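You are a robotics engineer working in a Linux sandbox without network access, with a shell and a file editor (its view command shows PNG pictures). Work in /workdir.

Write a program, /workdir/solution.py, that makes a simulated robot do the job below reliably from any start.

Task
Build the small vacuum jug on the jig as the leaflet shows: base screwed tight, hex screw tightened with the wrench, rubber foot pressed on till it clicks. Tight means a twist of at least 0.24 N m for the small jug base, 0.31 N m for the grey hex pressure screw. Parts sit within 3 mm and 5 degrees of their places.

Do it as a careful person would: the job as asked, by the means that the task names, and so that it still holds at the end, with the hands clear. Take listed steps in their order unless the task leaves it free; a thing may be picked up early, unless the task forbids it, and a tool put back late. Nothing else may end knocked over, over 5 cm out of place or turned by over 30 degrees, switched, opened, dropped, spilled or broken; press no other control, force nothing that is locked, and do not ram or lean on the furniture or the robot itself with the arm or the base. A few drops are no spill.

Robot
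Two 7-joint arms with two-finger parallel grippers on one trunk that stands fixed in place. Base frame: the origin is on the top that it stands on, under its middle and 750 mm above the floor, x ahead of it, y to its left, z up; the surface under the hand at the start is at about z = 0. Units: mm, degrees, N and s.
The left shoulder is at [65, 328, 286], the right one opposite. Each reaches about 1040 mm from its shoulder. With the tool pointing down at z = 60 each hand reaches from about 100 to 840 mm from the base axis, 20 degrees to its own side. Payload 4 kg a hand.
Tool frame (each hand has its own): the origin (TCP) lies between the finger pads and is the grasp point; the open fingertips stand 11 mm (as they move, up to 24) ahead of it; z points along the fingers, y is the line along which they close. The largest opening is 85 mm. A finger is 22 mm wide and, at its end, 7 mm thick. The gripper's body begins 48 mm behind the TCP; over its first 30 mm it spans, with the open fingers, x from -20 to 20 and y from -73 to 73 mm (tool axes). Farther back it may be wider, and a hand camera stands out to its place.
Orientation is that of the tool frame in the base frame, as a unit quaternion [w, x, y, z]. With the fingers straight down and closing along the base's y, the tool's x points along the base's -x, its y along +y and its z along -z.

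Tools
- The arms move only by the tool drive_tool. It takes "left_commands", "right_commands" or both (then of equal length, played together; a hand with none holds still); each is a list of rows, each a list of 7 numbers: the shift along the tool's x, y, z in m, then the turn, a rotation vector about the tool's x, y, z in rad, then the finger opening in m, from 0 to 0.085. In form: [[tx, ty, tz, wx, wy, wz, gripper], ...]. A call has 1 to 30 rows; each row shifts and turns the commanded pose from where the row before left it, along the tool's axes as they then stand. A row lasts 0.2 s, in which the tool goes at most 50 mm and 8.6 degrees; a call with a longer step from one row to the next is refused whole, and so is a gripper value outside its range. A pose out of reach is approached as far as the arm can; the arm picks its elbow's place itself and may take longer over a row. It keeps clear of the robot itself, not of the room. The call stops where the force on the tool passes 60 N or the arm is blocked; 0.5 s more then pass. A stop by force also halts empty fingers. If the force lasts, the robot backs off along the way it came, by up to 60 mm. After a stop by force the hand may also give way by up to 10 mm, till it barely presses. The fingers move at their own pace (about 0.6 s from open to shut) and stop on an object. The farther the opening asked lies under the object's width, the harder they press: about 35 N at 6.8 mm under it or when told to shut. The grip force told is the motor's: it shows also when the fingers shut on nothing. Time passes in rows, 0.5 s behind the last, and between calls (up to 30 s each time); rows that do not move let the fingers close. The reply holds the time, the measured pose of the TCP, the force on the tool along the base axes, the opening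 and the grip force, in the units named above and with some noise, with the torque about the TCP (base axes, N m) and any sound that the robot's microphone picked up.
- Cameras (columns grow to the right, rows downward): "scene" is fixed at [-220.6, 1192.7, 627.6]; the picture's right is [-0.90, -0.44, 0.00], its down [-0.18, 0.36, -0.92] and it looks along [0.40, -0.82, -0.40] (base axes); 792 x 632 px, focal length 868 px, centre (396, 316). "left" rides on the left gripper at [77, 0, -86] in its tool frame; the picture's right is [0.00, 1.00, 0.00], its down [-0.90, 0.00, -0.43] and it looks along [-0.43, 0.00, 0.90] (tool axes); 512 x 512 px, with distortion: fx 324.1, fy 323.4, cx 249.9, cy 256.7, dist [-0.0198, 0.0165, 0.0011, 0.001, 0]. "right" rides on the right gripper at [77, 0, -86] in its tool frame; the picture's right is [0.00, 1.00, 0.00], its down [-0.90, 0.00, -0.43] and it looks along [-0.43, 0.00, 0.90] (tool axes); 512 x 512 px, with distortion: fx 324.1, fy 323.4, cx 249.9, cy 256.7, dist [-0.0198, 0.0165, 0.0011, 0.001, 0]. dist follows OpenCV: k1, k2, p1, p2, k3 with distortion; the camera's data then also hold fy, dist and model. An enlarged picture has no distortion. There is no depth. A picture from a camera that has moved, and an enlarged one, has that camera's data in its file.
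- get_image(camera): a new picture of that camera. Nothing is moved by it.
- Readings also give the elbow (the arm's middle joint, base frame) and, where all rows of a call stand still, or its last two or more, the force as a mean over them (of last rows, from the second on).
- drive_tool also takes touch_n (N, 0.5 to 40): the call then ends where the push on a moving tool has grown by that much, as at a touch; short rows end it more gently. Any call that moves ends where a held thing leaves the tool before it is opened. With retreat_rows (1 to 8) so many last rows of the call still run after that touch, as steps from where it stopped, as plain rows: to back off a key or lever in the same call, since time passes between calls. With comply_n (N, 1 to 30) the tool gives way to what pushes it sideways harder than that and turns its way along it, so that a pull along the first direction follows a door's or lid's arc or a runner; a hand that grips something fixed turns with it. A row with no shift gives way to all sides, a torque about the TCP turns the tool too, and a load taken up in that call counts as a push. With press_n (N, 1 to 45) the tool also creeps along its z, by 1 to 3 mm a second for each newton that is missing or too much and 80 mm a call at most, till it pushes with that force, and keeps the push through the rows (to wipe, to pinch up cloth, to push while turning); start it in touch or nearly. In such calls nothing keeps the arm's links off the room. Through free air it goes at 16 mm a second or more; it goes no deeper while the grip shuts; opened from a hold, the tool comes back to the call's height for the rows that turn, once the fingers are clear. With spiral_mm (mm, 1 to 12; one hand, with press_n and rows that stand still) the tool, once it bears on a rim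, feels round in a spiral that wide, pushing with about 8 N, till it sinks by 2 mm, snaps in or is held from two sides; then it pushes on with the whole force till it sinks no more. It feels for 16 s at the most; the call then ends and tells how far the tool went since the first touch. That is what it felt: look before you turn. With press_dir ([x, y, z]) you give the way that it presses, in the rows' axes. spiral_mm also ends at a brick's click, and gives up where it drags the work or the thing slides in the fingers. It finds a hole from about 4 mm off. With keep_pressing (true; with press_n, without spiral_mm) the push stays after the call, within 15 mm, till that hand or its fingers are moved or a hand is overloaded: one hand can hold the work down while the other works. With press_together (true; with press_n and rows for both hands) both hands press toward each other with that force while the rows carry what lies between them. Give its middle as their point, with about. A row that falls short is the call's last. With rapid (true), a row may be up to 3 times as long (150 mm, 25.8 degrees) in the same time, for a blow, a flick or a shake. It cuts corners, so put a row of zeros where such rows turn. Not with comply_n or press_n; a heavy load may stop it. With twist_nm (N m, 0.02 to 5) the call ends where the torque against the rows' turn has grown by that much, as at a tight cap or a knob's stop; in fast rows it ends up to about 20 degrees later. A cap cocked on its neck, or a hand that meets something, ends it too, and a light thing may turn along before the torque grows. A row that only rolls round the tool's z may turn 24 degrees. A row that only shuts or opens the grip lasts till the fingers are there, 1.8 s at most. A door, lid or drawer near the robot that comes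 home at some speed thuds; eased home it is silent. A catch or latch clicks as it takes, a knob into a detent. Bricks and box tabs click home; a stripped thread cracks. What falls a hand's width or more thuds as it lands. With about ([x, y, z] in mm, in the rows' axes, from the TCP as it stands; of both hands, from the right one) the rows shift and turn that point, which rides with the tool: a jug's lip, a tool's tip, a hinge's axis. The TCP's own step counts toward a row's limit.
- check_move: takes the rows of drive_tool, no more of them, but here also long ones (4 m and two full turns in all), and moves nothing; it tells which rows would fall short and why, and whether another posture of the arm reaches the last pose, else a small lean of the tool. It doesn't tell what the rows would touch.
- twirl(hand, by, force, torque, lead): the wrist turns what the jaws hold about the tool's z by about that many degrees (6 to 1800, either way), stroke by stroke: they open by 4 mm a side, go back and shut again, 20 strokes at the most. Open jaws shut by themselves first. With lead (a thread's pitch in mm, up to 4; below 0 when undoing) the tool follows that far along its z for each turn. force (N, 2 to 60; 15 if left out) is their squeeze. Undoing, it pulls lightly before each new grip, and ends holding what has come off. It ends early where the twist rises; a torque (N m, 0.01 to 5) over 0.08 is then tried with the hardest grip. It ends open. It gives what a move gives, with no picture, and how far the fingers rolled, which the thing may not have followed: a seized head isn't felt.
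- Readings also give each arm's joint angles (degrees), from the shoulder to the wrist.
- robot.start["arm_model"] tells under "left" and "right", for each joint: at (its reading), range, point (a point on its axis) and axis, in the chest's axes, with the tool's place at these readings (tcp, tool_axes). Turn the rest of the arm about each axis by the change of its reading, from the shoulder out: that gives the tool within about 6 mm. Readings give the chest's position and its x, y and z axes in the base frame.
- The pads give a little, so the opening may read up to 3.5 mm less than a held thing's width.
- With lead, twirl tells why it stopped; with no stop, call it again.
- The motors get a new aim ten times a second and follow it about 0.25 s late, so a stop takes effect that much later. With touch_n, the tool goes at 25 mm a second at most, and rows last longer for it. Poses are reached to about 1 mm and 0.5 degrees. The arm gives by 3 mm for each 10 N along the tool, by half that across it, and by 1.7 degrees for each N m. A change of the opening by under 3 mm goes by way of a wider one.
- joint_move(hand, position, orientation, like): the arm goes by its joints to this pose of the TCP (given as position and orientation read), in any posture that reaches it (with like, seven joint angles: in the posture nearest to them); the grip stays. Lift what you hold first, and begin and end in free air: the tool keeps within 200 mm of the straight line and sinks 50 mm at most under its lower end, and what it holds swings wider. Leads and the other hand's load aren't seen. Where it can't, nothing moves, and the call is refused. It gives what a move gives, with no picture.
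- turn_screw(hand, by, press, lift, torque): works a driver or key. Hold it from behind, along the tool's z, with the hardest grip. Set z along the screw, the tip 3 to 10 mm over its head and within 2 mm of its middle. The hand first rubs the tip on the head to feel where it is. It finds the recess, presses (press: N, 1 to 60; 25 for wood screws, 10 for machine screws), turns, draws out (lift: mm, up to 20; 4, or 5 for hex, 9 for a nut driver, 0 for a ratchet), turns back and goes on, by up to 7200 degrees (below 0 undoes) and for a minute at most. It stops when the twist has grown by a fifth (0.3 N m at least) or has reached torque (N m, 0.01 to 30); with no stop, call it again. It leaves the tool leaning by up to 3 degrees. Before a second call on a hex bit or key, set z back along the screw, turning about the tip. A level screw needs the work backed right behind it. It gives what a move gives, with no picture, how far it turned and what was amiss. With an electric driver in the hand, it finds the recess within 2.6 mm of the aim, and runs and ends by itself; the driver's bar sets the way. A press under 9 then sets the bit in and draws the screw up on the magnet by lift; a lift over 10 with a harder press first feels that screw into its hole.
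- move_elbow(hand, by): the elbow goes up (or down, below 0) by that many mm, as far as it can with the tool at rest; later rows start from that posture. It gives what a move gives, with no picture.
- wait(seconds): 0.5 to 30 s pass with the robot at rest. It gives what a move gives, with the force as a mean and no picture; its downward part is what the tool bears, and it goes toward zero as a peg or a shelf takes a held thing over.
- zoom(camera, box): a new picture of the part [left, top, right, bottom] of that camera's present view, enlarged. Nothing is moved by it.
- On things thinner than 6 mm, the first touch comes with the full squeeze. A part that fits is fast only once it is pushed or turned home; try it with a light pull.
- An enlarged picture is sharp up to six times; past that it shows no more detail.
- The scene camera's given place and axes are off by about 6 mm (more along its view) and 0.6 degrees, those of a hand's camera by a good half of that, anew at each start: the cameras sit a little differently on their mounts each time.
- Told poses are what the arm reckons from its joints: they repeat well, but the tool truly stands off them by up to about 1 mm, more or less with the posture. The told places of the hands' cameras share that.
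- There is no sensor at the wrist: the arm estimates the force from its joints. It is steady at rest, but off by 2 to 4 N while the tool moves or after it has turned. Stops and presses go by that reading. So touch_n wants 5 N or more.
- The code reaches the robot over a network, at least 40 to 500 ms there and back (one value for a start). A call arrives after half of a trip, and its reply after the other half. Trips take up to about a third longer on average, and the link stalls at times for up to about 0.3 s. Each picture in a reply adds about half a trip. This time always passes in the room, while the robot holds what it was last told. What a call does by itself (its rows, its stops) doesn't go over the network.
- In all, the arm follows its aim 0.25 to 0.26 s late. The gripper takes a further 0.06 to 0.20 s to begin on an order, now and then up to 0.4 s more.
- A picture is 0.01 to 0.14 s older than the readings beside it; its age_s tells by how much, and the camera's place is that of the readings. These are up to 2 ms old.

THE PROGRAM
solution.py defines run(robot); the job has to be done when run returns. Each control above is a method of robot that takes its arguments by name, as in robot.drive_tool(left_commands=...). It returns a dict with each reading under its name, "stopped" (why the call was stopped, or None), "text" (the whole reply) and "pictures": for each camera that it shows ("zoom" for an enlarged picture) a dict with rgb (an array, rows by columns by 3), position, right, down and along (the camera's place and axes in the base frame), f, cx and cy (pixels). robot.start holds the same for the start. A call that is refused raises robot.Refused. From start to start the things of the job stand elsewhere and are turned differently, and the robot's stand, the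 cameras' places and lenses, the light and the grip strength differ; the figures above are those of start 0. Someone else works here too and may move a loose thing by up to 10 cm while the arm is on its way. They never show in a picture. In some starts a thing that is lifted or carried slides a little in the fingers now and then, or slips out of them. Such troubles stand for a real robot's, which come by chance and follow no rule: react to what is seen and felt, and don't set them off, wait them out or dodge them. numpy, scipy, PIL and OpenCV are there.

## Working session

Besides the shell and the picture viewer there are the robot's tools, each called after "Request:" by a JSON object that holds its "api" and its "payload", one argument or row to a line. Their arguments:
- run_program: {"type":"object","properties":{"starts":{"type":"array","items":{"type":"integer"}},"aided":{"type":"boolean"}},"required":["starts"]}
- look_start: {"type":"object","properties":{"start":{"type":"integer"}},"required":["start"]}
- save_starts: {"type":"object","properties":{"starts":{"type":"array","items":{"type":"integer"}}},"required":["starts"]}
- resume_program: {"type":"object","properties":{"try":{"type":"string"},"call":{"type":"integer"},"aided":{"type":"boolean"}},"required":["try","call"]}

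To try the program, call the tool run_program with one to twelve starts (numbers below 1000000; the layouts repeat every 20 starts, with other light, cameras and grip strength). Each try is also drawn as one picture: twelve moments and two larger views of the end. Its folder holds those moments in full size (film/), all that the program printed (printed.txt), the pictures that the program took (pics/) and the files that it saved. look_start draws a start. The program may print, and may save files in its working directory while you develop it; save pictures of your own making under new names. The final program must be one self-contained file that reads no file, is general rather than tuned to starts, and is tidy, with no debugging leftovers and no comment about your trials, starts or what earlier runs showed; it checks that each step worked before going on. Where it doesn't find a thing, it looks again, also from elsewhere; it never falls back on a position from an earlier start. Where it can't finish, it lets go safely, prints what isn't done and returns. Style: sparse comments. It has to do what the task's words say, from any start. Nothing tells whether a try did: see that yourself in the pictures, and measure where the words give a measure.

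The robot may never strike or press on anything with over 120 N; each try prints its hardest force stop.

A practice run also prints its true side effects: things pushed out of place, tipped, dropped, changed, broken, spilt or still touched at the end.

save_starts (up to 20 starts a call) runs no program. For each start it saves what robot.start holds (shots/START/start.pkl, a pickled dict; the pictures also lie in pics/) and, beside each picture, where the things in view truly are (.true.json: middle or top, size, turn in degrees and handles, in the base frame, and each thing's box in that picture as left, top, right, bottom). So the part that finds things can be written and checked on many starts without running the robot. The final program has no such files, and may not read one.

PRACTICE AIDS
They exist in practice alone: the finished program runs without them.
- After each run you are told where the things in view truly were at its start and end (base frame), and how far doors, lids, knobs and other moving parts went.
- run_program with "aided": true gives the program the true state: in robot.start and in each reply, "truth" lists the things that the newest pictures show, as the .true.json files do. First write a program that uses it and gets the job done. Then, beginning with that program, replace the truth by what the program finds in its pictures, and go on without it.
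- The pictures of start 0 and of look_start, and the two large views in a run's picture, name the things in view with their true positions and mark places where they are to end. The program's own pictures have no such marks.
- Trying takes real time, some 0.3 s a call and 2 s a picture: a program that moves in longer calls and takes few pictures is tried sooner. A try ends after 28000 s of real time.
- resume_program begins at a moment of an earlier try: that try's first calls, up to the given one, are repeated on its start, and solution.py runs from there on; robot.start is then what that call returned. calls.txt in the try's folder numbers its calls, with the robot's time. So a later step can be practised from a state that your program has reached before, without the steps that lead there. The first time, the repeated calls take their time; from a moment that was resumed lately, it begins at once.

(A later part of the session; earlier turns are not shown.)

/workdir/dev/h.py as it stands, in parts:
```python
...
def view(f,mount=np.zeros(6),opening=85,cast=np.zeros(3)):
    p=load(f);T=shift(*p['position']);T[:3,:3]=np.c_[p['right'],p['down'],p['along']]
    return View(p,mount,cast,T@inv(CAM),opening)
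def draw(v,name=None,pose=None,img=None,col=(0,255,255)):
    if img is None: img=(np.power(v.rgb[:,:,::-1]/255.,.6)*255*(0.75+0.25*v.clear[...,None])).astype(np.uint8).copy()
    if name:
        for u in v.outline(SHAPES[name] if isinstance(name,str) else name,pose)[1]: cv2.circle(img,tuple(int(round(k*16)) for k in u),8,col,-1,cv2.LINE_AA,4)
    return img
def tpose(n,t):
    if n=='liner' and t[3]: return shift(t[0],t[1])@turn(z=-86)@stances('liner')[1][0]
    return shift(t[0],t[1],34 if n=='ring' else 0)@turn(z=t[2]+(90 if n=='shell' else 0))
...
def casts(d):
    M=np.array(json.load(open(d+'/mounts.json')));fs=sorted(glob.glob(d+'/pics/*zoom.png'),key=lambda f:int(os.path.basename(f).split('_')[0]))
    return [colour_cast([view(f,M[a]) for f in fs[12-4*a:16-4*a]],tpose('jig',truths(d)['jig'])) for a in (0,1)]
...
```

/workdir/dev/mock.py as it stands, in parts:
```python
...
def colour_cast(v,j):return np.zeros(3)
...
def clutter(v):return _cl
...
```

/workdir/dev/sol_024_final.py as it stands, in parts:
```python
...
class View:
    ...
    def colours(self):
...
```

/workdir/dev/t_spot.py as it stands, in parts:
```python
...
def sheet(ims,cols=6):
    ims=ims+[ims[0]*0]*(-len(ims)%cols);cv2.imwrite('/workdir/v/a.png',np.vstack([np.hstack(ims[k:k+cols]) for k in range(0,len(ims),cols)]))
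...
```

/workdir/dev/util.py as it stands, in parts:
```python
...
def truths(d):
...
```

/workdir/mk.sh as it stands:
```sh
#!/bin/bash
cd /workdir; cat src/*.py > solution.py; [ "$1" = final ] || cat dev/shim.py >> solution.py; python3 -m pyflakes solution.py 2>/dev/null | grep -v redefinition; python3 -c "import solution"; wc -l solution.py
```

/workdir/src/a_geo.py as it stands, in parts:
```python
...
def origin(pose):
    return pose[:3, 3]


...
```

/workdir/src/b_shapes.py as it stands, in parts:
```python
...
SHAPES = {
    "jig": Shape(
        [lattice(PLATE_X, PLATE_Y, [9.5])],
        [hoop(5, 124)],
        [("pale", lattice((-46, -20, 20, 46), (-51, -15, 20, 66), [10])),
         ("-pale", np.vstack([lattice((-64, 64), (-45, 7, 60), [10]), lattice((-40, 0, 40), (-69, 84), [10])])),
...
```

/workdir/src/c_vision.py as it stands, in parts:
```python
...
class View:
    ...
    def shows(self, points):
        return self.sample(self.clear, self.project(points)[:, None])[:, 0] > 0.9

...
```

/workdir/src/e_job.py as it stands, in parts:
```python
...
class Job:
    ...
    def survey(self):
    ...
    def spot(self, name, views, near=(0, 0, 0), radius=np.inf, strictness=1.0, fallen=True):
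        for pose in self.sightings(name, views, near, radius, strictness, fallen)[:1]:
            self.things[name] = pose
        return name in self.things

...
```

```bash
cd /workdir && timeout 500 python3 dev/t_det.py '021_start20'  021_start2[15] 021_start37 2>&1 | sed 's/|jig.*|wre/|wre/'; cat > /tmp/p.py <<'E'
exec(open('/workdir/dev/t_spot.py').read())
d='/workdir/runs/021_start20';T=truths(d);V=survey(d)
j=Job.__new__(Job);j.things={n:tpose(n,T[n]) for n in SHAPES if n!='liner'};j.clutter=clutter(V);j.doubts=defaultdict(list)
CAND.clear();j.spot('liner',V,fallen=False);print([(round(s,3),origin(p)) for s,p in CAND])
E
python3 /tmp/p.py; ./mk.sh
```

```text
021/20 |wre 20/10|lin 13/6 t90 d182 16s
021/21 |wre 24/9|lin 14/3 t0 d16 15s
021/25 |wre 17/9|lin 15/1 t0 d25 15s
021/37 |wre 19/9|lin 19/2 t0 d24 15s
[(np.float64(0.024), array([381.59, 303.41,   0.  ])), (np.float64(0.017), array([373.79, 275.16,   0.  ])), (np.float64(0.014), array([378.26, 352.75,   0.  ])), (np.float64(0.012), array([491.19, 234.8 ,   0.  ]))]
1341 solution.py
```

Request:
{"api": "run_program", "payload": {
  "starts": [31,38,40,44,57,42],
  "aided": true
}}

```text
start 31: the program ran to its end; ended at 2061 s after 1031 calls; force stops 0; side effects: none; picture: runs/026_start31/film.png
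truly, at the start (base frame, mm): small jug shell middle [100.0, 107.0, 53.0], turned -12.0 degrees; small seal ring middle [385.0, 286.0, 37.0], turned -90.0 degrees; small glass liner middle [456.0, 404.0, 66.0], turned -34.0 degrees; red rubber cushion middle [361.0, 104.0, 7.0], turned -105.0 degrees; small jug base middle [155.0, -143.0, 38.0], turned 47.0 degrees; grey hex pressure screw middle [194.0, -386.0, 11.0], turned -156.0 degrees; grey rubber foot middle [411.0, -124.0, 11.0], turned 169.0 degrees; leaflet middle [586.0, -41.0, 133.0], turned -84.0 degrees; bench socket wrench middle [398.0, -306.0, 36.0], turned -100.0 degrees
truly, at the end (base frame, mm): small jug shell middle [324.0, -48.0, 63.0], turned -92.0 degrees; small seal ring middle [324.0, -60.0, 26.0], turned -133.0 degrees; small glass liner middle [325.0, -60.0, 95.0], turned -117.0 degrees; red rubber cushion middle [325.0, -61.0, 159.0], turned 70.0 degrees; small jug base middle [324.0, -60.0, 144.0], turned 67.0 degrees; grey hex pressure screw middle [324.0, -60.0, 178.0], turned 130.0 degrees; grey rubber foot middle [327.0, -52.0, 185.0], turned -158.0 degrees; bench socket wrench middle [399.0, -304.0, 36.0], turned -100.0 degrees
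Trying again: a part slipped out of the fingers.
Trying again: a part slipped out of the fingers.
Trying again: the foot is not to be seen in its place.
Trying again: the foot is nowhere to be seen.
Trying again: the foot is nowhere to be seen.
Stopped: the foot is nowhere to be seen. Not done: foot on the base, foot pressed home, wrench put back.
elbow 318 cpu 435 ['slide shell [-1  1 41  0]', 'slide ring [ 0  0 -4  0]', 'slide cushion [-16  66 190 180]', 'search cushion', 'via cushion 180>90', 'via cushion 90>0', 'slide cushion [  0 -74 192   0]', 'search cushion', 'slide wrench [1 0 3 0]', 'slide foot [  0   0 -11   1]', 'search foot', 'via foot 90>90', 'search foot', 'via foot 90>90', 'search foot', 'via foot 90>90', 'search foot', 'via foot 90>90', 'search foot', 'via foot 90>90'] b5 b4 b39 b70 s-1 w3 w2 w1 w26 w78 w113

start 38: the program ran to its end; ended at 1290 s after 570 calls; force stops 0; side effects: none; picture: runs/026_start38/film.png
truly, at the start (base frame, mm): small jug shell middle [321.0, 221.0, 53.0], turned -140.0 degrees; small seal ring middle [285.0, 486.0, 37.0], turned -90.0 degrees; small glass liner middle [187.0, 286.0, 66.0], turned -157.0 degrees; red rubber cushion middle [74.0, 158.0, 7.0], turned 126.0 degrees; small jug base middle [118.0, 4.0, 38.0], turned 171.0 degrees; grey hex pressure screw middle [19.0, -84.0, 11.0], turned -160.0 degrees; grey rubber foot middle [321.0, -328.0, 11.0], turned -28.0 degrees; bench socket wrench middle [354.0, -123.0, 36.0], turned -72.0 degrees; leaflet middle [519.0, 140.0, 133.0], turned -90.0 degrees
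truly, at the end (base frame, mm): small jug shell middle [225.0, 151.0, 63.0], turned -91.0 degrees; small seal ring middle [225.0, 139.0, 26.0], turned 168.0 degrees; small jug base middle [225.0, 139.0, 144.0], turned 149.0 degrees; grey hex pressure screw middle [225.0, 139.0, 181.0], turned 66.0 degrees; grey rubber foot middle [321.0, -328.0, 11.0], turned -28.0 degrees; box of cushions middle [555.0, 610.0, 30.0], turned -85.0 degrees; box of rubber feet middle [545.0, -320.0, 35.0], turned -94.0 degrees
Trying again: a part slipped out of the fingers.
Trying again: the wrench does not go into its place.
Trying again: a part slipped out of the fingers.
Trying again: a part slipped out of the fingers.
Stopped: the wrench has swung too far in the fingers. Not done: wrench on the screw, screw tightened, wrench off the screw, screw checked, foot on the base, foot pressed home, wrench put back.
elbow 341 cpu 147 ['slide liner [-41   1 156   0]', 'search liner', 'search wrench', 'slide wrench [  1  67 234  95]', 'search wrench', 'via wrench 95>95', 'via wrench 95>0', 'moved wrench 96', 'search wrench', 'via wrench 95>0', 'slide wrench [ 76   4 205 -18]', 'search wrench', 'via wrench 95>0', 'slide wrench [  0  -1   7 -78]', 'slide wrench [ 8  0 21 57]', 'slide wrench [ -4   2  -4 -10]', 'search wrench', 'via wrench 95>95', 'via wrench 95>0', 'slide wrench [ -3   0   4 -90]', 'slide wrench [ 2  0  3 96]', 'slide wrench [0 0 3 9]'] b0 b2 b28 b70 b73 s3

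start 40: the program ran to its end; ended at 1725 s after 680 calls; force stops 0; side effects: none; picture: runs/026_start40/film.png
truly, at the start (base frame, mm): small jug shell middle [295.0, 240.0, 53.0], turned 17.0 degrees; small seal ring middle [385.0, 486.0, 37.0], turned -90.0 degrees; small glass liner middle [378.0, 275.0, 29.0], turned -174.0 degrees; red rubber cushion middle [485.0, 370.0, 7.0], turned 145.0 degrees; small jug base middle [294.0, -4.0, 38.0], turned -98.0 degrees; grey hex pressure screw middle [272.0, -88.0, 11.0], turned 160.0 degrees; grey rubber foot middle [398.0, -298.0, 11.0], turned -42.0 degrees; bench socket wrench middle [448.0, -107.0, 36.0], turned -91.0 degrees; leaflet middle [593.0, 79.0, 133.0], turned -89.0 degrees
truly, at the end (base frame, mm): small jug shell middle [324.0, 152.0, 63.0], turned -92.0 degrees; small seal ring middle [325.0, 140.0, 26.0], turned -134.0 degrees; small glass liner middle [324.0, 140.0, 95.0], turned -111.0 degrees; red rubber cushion middle [324.0, 140.0, 159.0], turned 97.0 degrees; small jug base middle [324.0, 140.0, 144.0], turned -81.0 degrees; grey rubber foot middle [324.0, 140.0, 185.0], turned 18.0 degrees
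Trying again: the shell does not go into its place.
Trying again: the left hand did not get where it was sent.
Trying again: the left hand did not get where it was sent.
The jug is built.
elbow 189 cpu 383 ['search shell', 'via liner 90>90', 'via liner 90>0', 'via liner 90>0', 'search liner', 'via liner 90>0', 'search liner', 'via liner 90>90', 'via liner 90>0', 'via liner 90>0', 'search liner', 'via liner 90>0', 'slide liner [ 1  0  3 -5]', 'slide wrench [0 0 5 0]'] b8 b7 b67 b64 s3 w-3 w-6 w11 w28 w79 w52

start 44: the program ran to its end; ended at 844 s after 438 calls; force stops 0; side effects: none; picture: runs/026_start44/film.png
truly, at the start (base frame, mm): small jug shell middle [69.0, 197.0, 53.0], turned 111.0 degrees; small seal ring middle [335.0, 336.0, 37.0], turned -90.0 degrees; small glass liner middle [366.0, -168.0, 66.0], turned -135.0 degrees; red rubber cushion middle [338.0, 151.0, 7.0], turned -83.0 degrees; small jug base middle [128.0, 2.0, 38.0], turned 41.0 degrees; grey hex pressure screw middle [163.0, -271.0, 11.0], turned -172.0 degrees; grey rubber foot middle [332.0, -464.0, 11.0], turned -140.0 degrees; leaflet middle [569.0, -10.0, 133.0], turned -90.0 degrees; bench socket wrench middle [241.0, -231.0, 36.0], turned -83.0 degrees; box of rubber feet middle [595.0, -470.0, 35.0], turned -94.0 degrees
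truly, at the end (base frame, mm): small jug shell middle [274.0, 2.0, 63.0], turned -92.0 degrees; small glass liner middle [274.0, -10.0, 95.0], turned -117.0 degrees; red rubber cushion middle [274.0, -11.0, 159.0], turned -107.0 degrees; small jug base middle [274.0, -10.0, 144.0], turned 60.0 degrees; grey rubber foot middle [274.0, -10.0, 185.0], turned -60.0 degrees; bench socket wrench middle [241.0, -230.0, 36.0], turned -83.0 degrees; box of rubber feet middle [595.0, -470.0, 35.0], turned -94.0 degrees
The jug is built.
elbow 445 cpu 35 [] b12 b12 b8 b95 b76 s-4 w-2 w3 w2 w57 w67

start 57: the program ran to its end; ended at 345 s after 184 calls; force stops 4, the hardest at 64 N; side effects: none; picture: runs/026_start57/film.png
truly, at the start (base frame, mm): small jug shell middle [81.0, 208.0, 53.0], turned -115.0 degrees; small seal ring middle [335.0, 536.0, 37.0], turned -90.0 degrees; small glass liner middle [297.0, 352.0, 66.0], turned -177.0 degrees; red rubber cushion middle [199.0, 418.0, 7.0], turned 48.0 degrees; small jug base middle [84.0, -163.0, 38.0], turned 14.0 degrees; grey hex pressure screw middle [98.0, 41.0, 11.0], turned 88.0 degrees; grey rubber foot middle [336.0, -216.0, 11.0], turned -43.0 degrees; leaflet middle [558.0, 238.0, 133.0], turned -90.0 degrees; bench socket wrench middle [406.0, 6.0, 36.0], turned -92.0 degrees
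truly, at the end (base frame, mm): small jug shell middle [81.0, 208.0, 53.0], turned -115.0 degrees; small seal ring middle [335.0, 536.0, 37.0], turned -90.0 degrees; small glass liner middle [297.0, 352.0, 66.0], turned -177.0 degrees; red rubber cushion middle [199.0, 418.0, 7.0], turned 48.0 degrees; small jug base middle [84.0, -163.0, 38.0], turned 14.0 degrees; grey hex pressure screw middle [98.0, 41.0, 11.0], turned 88.0 degrees; grey rubber foot middle [336.0, -216.0, 11.0], turned -43.0 degrees
Trying again: the right hand did not get where it was sent.
Trying again: the right hand did not get where it was sent.
Trying again: the right hand did not get where it was sent.
Stopped: the right hand did not get where it was sent. Not done: finding the jig, shell on the jig, seal ring in the shell, liner in the shell, cushion on the liner, base on the shell, base screwed tight, screw in the base, screw started, wrench on the screw, screw tightened, wrench off the screw, screw checked, foot on the base, foot pressed home, wrench put back.
elbow 679 cpu 27 []

start 42: the program ran to its end; ended at 912 s after 452 calls; force stops 0; side effects: none; picture: runs/026_start42/film.png
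truly, at the start (base frame, mm): small jug shell middle [235.0, 136.0, 53.0], turned 23.0 degrees; small seal ring middle [385.0, 386.0, 37.0], turned -90.0 degrees; small glass liner middle [273.0, 329.0, 66.0], turned 13.0 degrees; red rubber cushion middle [487.0, 422.0, 7.0], turned -5.0 degrees; small jug base middle [307.0, -104.0, 38.0], turned -171.0 degrees; grey hex pressure screw middle [393.0, -67.0, 11.0], turned 4.0 degrees; grey rubber foot middle [142.0, -252.0, 11.0], turned -100.0 degrees; leaflet middle [563.0, 111.0, 133.0], turned -96.0 degrees; bench socket wrench middle [407.0, -263.0, 36.0], turned -70.0 degrees
truly, at the end (base frame, mm): small jug shell middle [324.0, 51.0, 63.0], turned -92.0 degrees; small seal ring middle [324.0, 40.0, 26.0], turned -123.0 degrees; small glass liner middle [324.0, 40.0, 95.0], turned -12.0 degrees; red rubber cushion middle [324.0, 39.0, 159.0], turned -72.0 degrees; small jug base middle [324.0, 40.0, 144.0], turned -174.0 degrees; grey hex pressure screw middle [324.0, 40.0, 178.0], turned -88.0 degrees; grey rubber foot middle [324.0, 40.0, 185.0], turned -120.0 degrees; bench socket wrench middle [408.0, -266.0, 36.0], turned -70.0 degrees
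The jug is built.
elbow 487 cpu 33 ['slide wrench [2 0 0 0]'] b9 b22 b28 b48 b68 s14 w-15 w9 w6 w21 w78 w63
```

```bash
cd /workdir && cut -c1-330 runs/026_start57/log.txt | head -30; head -30 runs/026_start57/calls.txt | cut -c1-150
```

```text
[24 50s] spot jig inf None ['2t0', '1t0', '1t0', '1t0']  # 0
[47 97s]    ! ['r1: the force on the tool passed its limit at 62 N (the readings are from after the stop)'] [236.2, -664.7, 379.4] F [-2.1, 1.1, 0.1] Mz 0.34 op 85.2 
[47 97s]  EXC reach  Blocked('the right hand did not get where it was sent')
[47 97s] EXC search ('jig',) Blocked('the right hand did not get where it was sent')
[47 97s] freed
[70 133s] spot jig inf None ['3t0', '1t0', '1t0', '0t0']  # 1
[93 180s]    ! ['r1: the force on the tool passed its limit at 62 N (the readings are from after the stop)'] [238.8, -664.3, 379.1] F [-3.0, 0.7, -1.0] Mz 0.64 op 85.2 
[93 180s]  EXC reach  Blocked('the right hand did not get where it was sent')
[93 180s] EXC search ('jig',) Blocked('the right hand did not get where it was sent')
[93 180s] freed
[116 216s] spot jig inf None ['3t0', '1t0', '1t0', '1t0']  # 2
[139 262s]    ! ['r1: the force on the tool passed its limit at 64 N (the readings are from after the stop)'] [241.4, -663.6, 379.7] F [-3.3, 0.9, -0.3] Mz 0.56 op 85.2 
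[139 262s]  EXC reach  Blocked('the right hand did not get where it was sent')
[139 262s] EXC search ('jig',) Blocked('the right hand did not get where it was sent')
[139 262s] freed
[160 297s] spot jig inf None ['3t0', '1t0', '1t0', '1t0']  # 3
[182 342s]    ! ['r1: the force on the tool passed its limit at 64 N (the readings are from after the stop)'] [239.2, -664.6, 381.1] F [-2.9, 0.6, -0.2] Mz 0.6 op 85.2 
[182 342s]  EXC reach  Blocked('the right hand did not get where it was sent')
[182 342s] EXC search ('jig',) Blocked('the right hand did not get where it was sent')
[182 342s] freed
1 0.8 s drive_tool
2 9.0 s joint_move
3 10.0 s drive_tool
4 17.8 s joint_move
5 23.8 s drive_tool
6 24.7 s drive_tool
7 24.8 s zoom
8 27.5 s drive_tool
9 27.6 s zoom
10 30.3 s drive_tool
11 31.1 s drive_tool
12 31.2 s zoom
13 34.0 s drive_tool
14 34.1 s zoom
15 40.2 s drive_tool
16 41.0 s drive_tool
17 41.1 s zoom
18 43.8 s drive_tool
19 44.0 s zoom
20 46.7 s drive_tool
21 46.8 s zoom
22 49.5 s drive_tool
23 50.3 s drive_tool
24 50.4 s zoom
25 62.9 s drive_tool
26 63.1 s zoom
27 65.8 s drive_tool
28 66.0 s zoom
29 68.7 s drive_tool
30 68.8 s zoom
```

View /workdir/runs/026_start57/film.png

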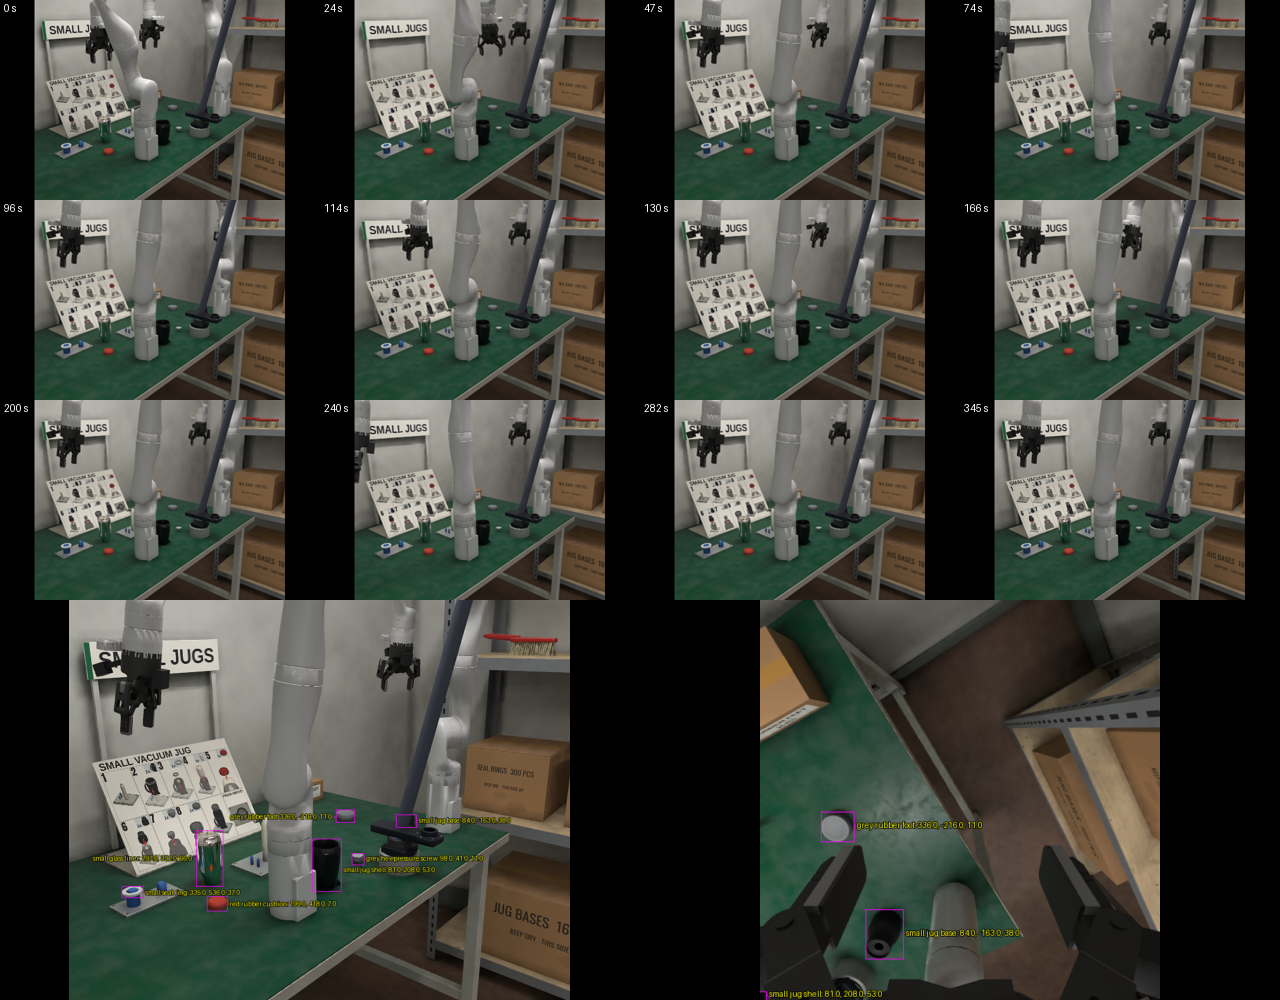

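```bash
cd /workdir && cat > /tmp/p.py <<'E'
exec(open('/workdir/dev/t_spot.py').read())
def files(d):return sorted(glob.glob(d+'/pics/*zoom.png'),key=lambda f:int(os.path.basename(f).split('_')[0]))
def white(V):
    s=np.log(np.vstack([cv2.blur(v.rgb,(5,5))[::4,::4][v.clear[::4,::4]>0] for v in V])+8)
    b=s[s.min(1)>np.quantile(s.min(1),.97)];return np.median(b-b[:,1:2],0),np.exp(np.median(b,0)).round()
def mat(V):
    s=np.log(np.vstack([cv2.blur(v.rgb,(5,5))[::4,::4][v.clear[::4,::4]>0] for v in V])+8);s=s-s[:,1:2];return np.median(s[s[:,0]<np.median(s[:,0])],0)
for d in sorted(glob.glob('/workdir/runs/02[1236]*')):
    fs=files(d);o=d[-11:]
    for a in (0,1):
        V=[view(f) for f in fs[4*a:4*a+4]];c=casts(d)[a] if '57' not in d else colour_cast([v for v in V if v.shows(origin(tpose('jig',truths(d)['jig']))[None])[0]] or V,tpose('jig',truths(d)['jig']))
        o+=f' | cast {c[::2]} white-cast {(white(V)[0]-c)[::2]} {white(V)[1][1]:.0f} mat-cast {(mat(V)-c)[::2]}'
    print(o)
fs=files('/workdir/runs/026_start57');V=[view(f) for f in fs[:3]]
sheet([draw(v) for v in V]+[np.uint8(255*np.dstack([v.colours['blue'],v.colours['bench'],v.colours['pale']])) for v in V],3)
E
timeout 500 python3 /tmp/p.py
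```

```text
021_start20 | cast [-0.03  0.07] white-cast [ 0.03 -0.05] 256 mat-cast [-0.54 -0.2 ] | cast [-0.02  0.05] white-cast [ 0.03 -0.03] 245 mat-cast [-0.49 -0.18]
021_start21 | cast [0.01 0.  ] white-cast [-0. -0.] 248 mat-cast [-0.51 -0.21] | cast [0.01 0.02] white-cast [ 0.02 -0.04] 251 mat-cast [-0.52 -0.21]
021_start25 | cast [-0.02  0.04] white-cast [ 0.01 -0.03] 204 mat-cast [-0.52 -0.21] | cast [-0.02  0.01] white-cast [ 0.03 -0.04] 237 mat-cast [-0.52 -0.21]
021_start37 | cast [-0.01  0.05] white-cast [ 0.02 -0.04] 216 mat-cast [-0.53 -0.21] | cast [0.02 0.04] white-cast [ 0.   -0.02] 191 mat-cast [-0.47 -0.19]
022_start26 | cast [ 0.03 -0.04] white-cast [-0.    0.01] 223 mat-cast [-0.51 -0.22] | cast [ 0.02 -0.04] white-cast [-0.  0.] 237 mat-cast [-0.55 -0.24]
022_start27 | cast [-0.    0.01] white-cast [ 0. -0.] 206 mat-cast [-0.54 -0.22] | cast [-0.01  0.01] white-cast [ 0.   -0.01] 214 mat-cast [-0.53 -0.22]
022_start28 | cast [0.02 0.01] white-cast [-0.01 -0.03] 256 mat-cast [-0.49 -0.21] | cast [-0.03  0.04] white-cast [ 0.03 -0.04] 262 mat-cast [-0.53 -0.21]
022_start30 | cast [0.03 0.  ] white-cast [-0.01  0.  ] 229 mat-cast [-0.52 -0.22] | cast [ 0.03 -0.  ] white-cast [-0. -0.] 233 mat-cast [-0.53 -0.23]
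022_start31 | cast [-0.02  0.03] white-cast [ 0.   -0.02] 249 mat-cast [-0.5 -0.2] | cast [ 0.04 -0.02] white-cast [ 0.01 -0.03] 226 mat-cast [-0.52 -0.22]
022_start32 | cast [-0.04  0.02] white-cast [ 0.03 -0.03] 253 mat-cast [-0.51 -0.2 ] | cast [-0.03  0.01] white-cast [ 0.03 -0.04] 227 mat-cast [-0.53 -0.22]
022_start38 | cast [-0.03  0.02] white-cast [ 0.02 -0.02] 252 mat-cast [-0.51 -0.2 ] | cast [ 0.05 -0.01] white-cast [ 0.02 -0.03] 211 mat-cast [-0.47 -0.2 ]
022_start39 | cast [-0.01 -0.02] white-cast [0.01 0.01] 251 mat-cast [-0.53 -0.22] | cast [-0.01 -0.03] white-cast [0. 0.] 224 mat-cast [-0.52 -0.21]
/023_start2 | cast [ 0.04 -0.03] white-cast [-0.02  0.01] 223 mat-cast [-0.52 -0.21] | cast [ 0.03 -0.  ] white-cast [-0.  0.] 222 mat-cast [-0.52 -0.22]
/023_start3 | cast [-0.01  0.03] white-cast [ 0.02 -0.04] 247 mat-cast [-0.49 -0.2 ] | cast [0.03 0.  ] white-cast [-0.   -0.04] 251 mat-cast [-0.52 -0.22]
/023_start6 | cast [ 0.02 -0.03] white-cast [-0.  0.] 249 mat-cast [-0.5  -0.21] | cast [ 0.01 -0.01] white-cast [ 0. -0.] 226 mat-cast [-0.55 -0.23]
/023_start7 | cast [ 0.02 -0.02] white-cast [-0.  0.] 247 mat-cast [-0.54 -0.22] | cast [-0.   -0.01] white-cast [0.   0.01] 262 mat-cast [-0.51 -0.22]
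/023_start8 | cast [ 0.01 -0.02] white-cast [-0.    0.01] 224 mat-cast [-0.51 -0.21] | cast [ 0.06 -0.06] white-cast [ 0. -0.] 222 mat-cast [-0.54 -0.23]
026_start31 | cast [-0.02  0.03] white-cast [ 0.   -0.02] 245 mat-cast [-0.5 -0.2] | cast [ 0.04 -0.01] white-cast [-0.   -0.02] 229 mat-cast [-0.52 -0.22]
026_start38 | cast [-0.03  0.03] white-cast [ 0.02 -0.03] 243 mat-cast [-0.51 -0.21] | cast [ 0.05 -0.01] white-cast [ 0.   -0.03] 233 mat-cast [-0.47 -0.2 ]
026_start40 | cast [-0.01  0.04] white-cast [ 0.03 -0.04] 227 mat-cast [-0.54 -0.22] | cast [-0.01  0.03] white-cast [ 0.03 -0.02] 233 mat-cast [-0.47 -0.17]
026_start42 | cast [ 0.06 -0.06] white-cast [-0.01  0.01] 207 mat-cast [-0.51 -0.23] | cast [ 0.02 -0.03] white-cast [-0. -0.] 230 mat-cast [-0.52 -0.22]
026_start44 | cast [ 0.08 -0.05] white-cast [-0.02  0.01] 229 mat-cast [-0.53 -0.22] | cast [ 0.08 -0.06] white-cast [-0. -0.] 222 mat-cast [-0.53 -0.22]
026_start57 | cast [-0.   -0.02] white-cast [0. 0.] 218 mat-cast [-0.53 -0.23] | cast [ 0.   -0.02] white-cast [-0.   -0.01] 205 mat-cast [-0.48 -0.21]
```

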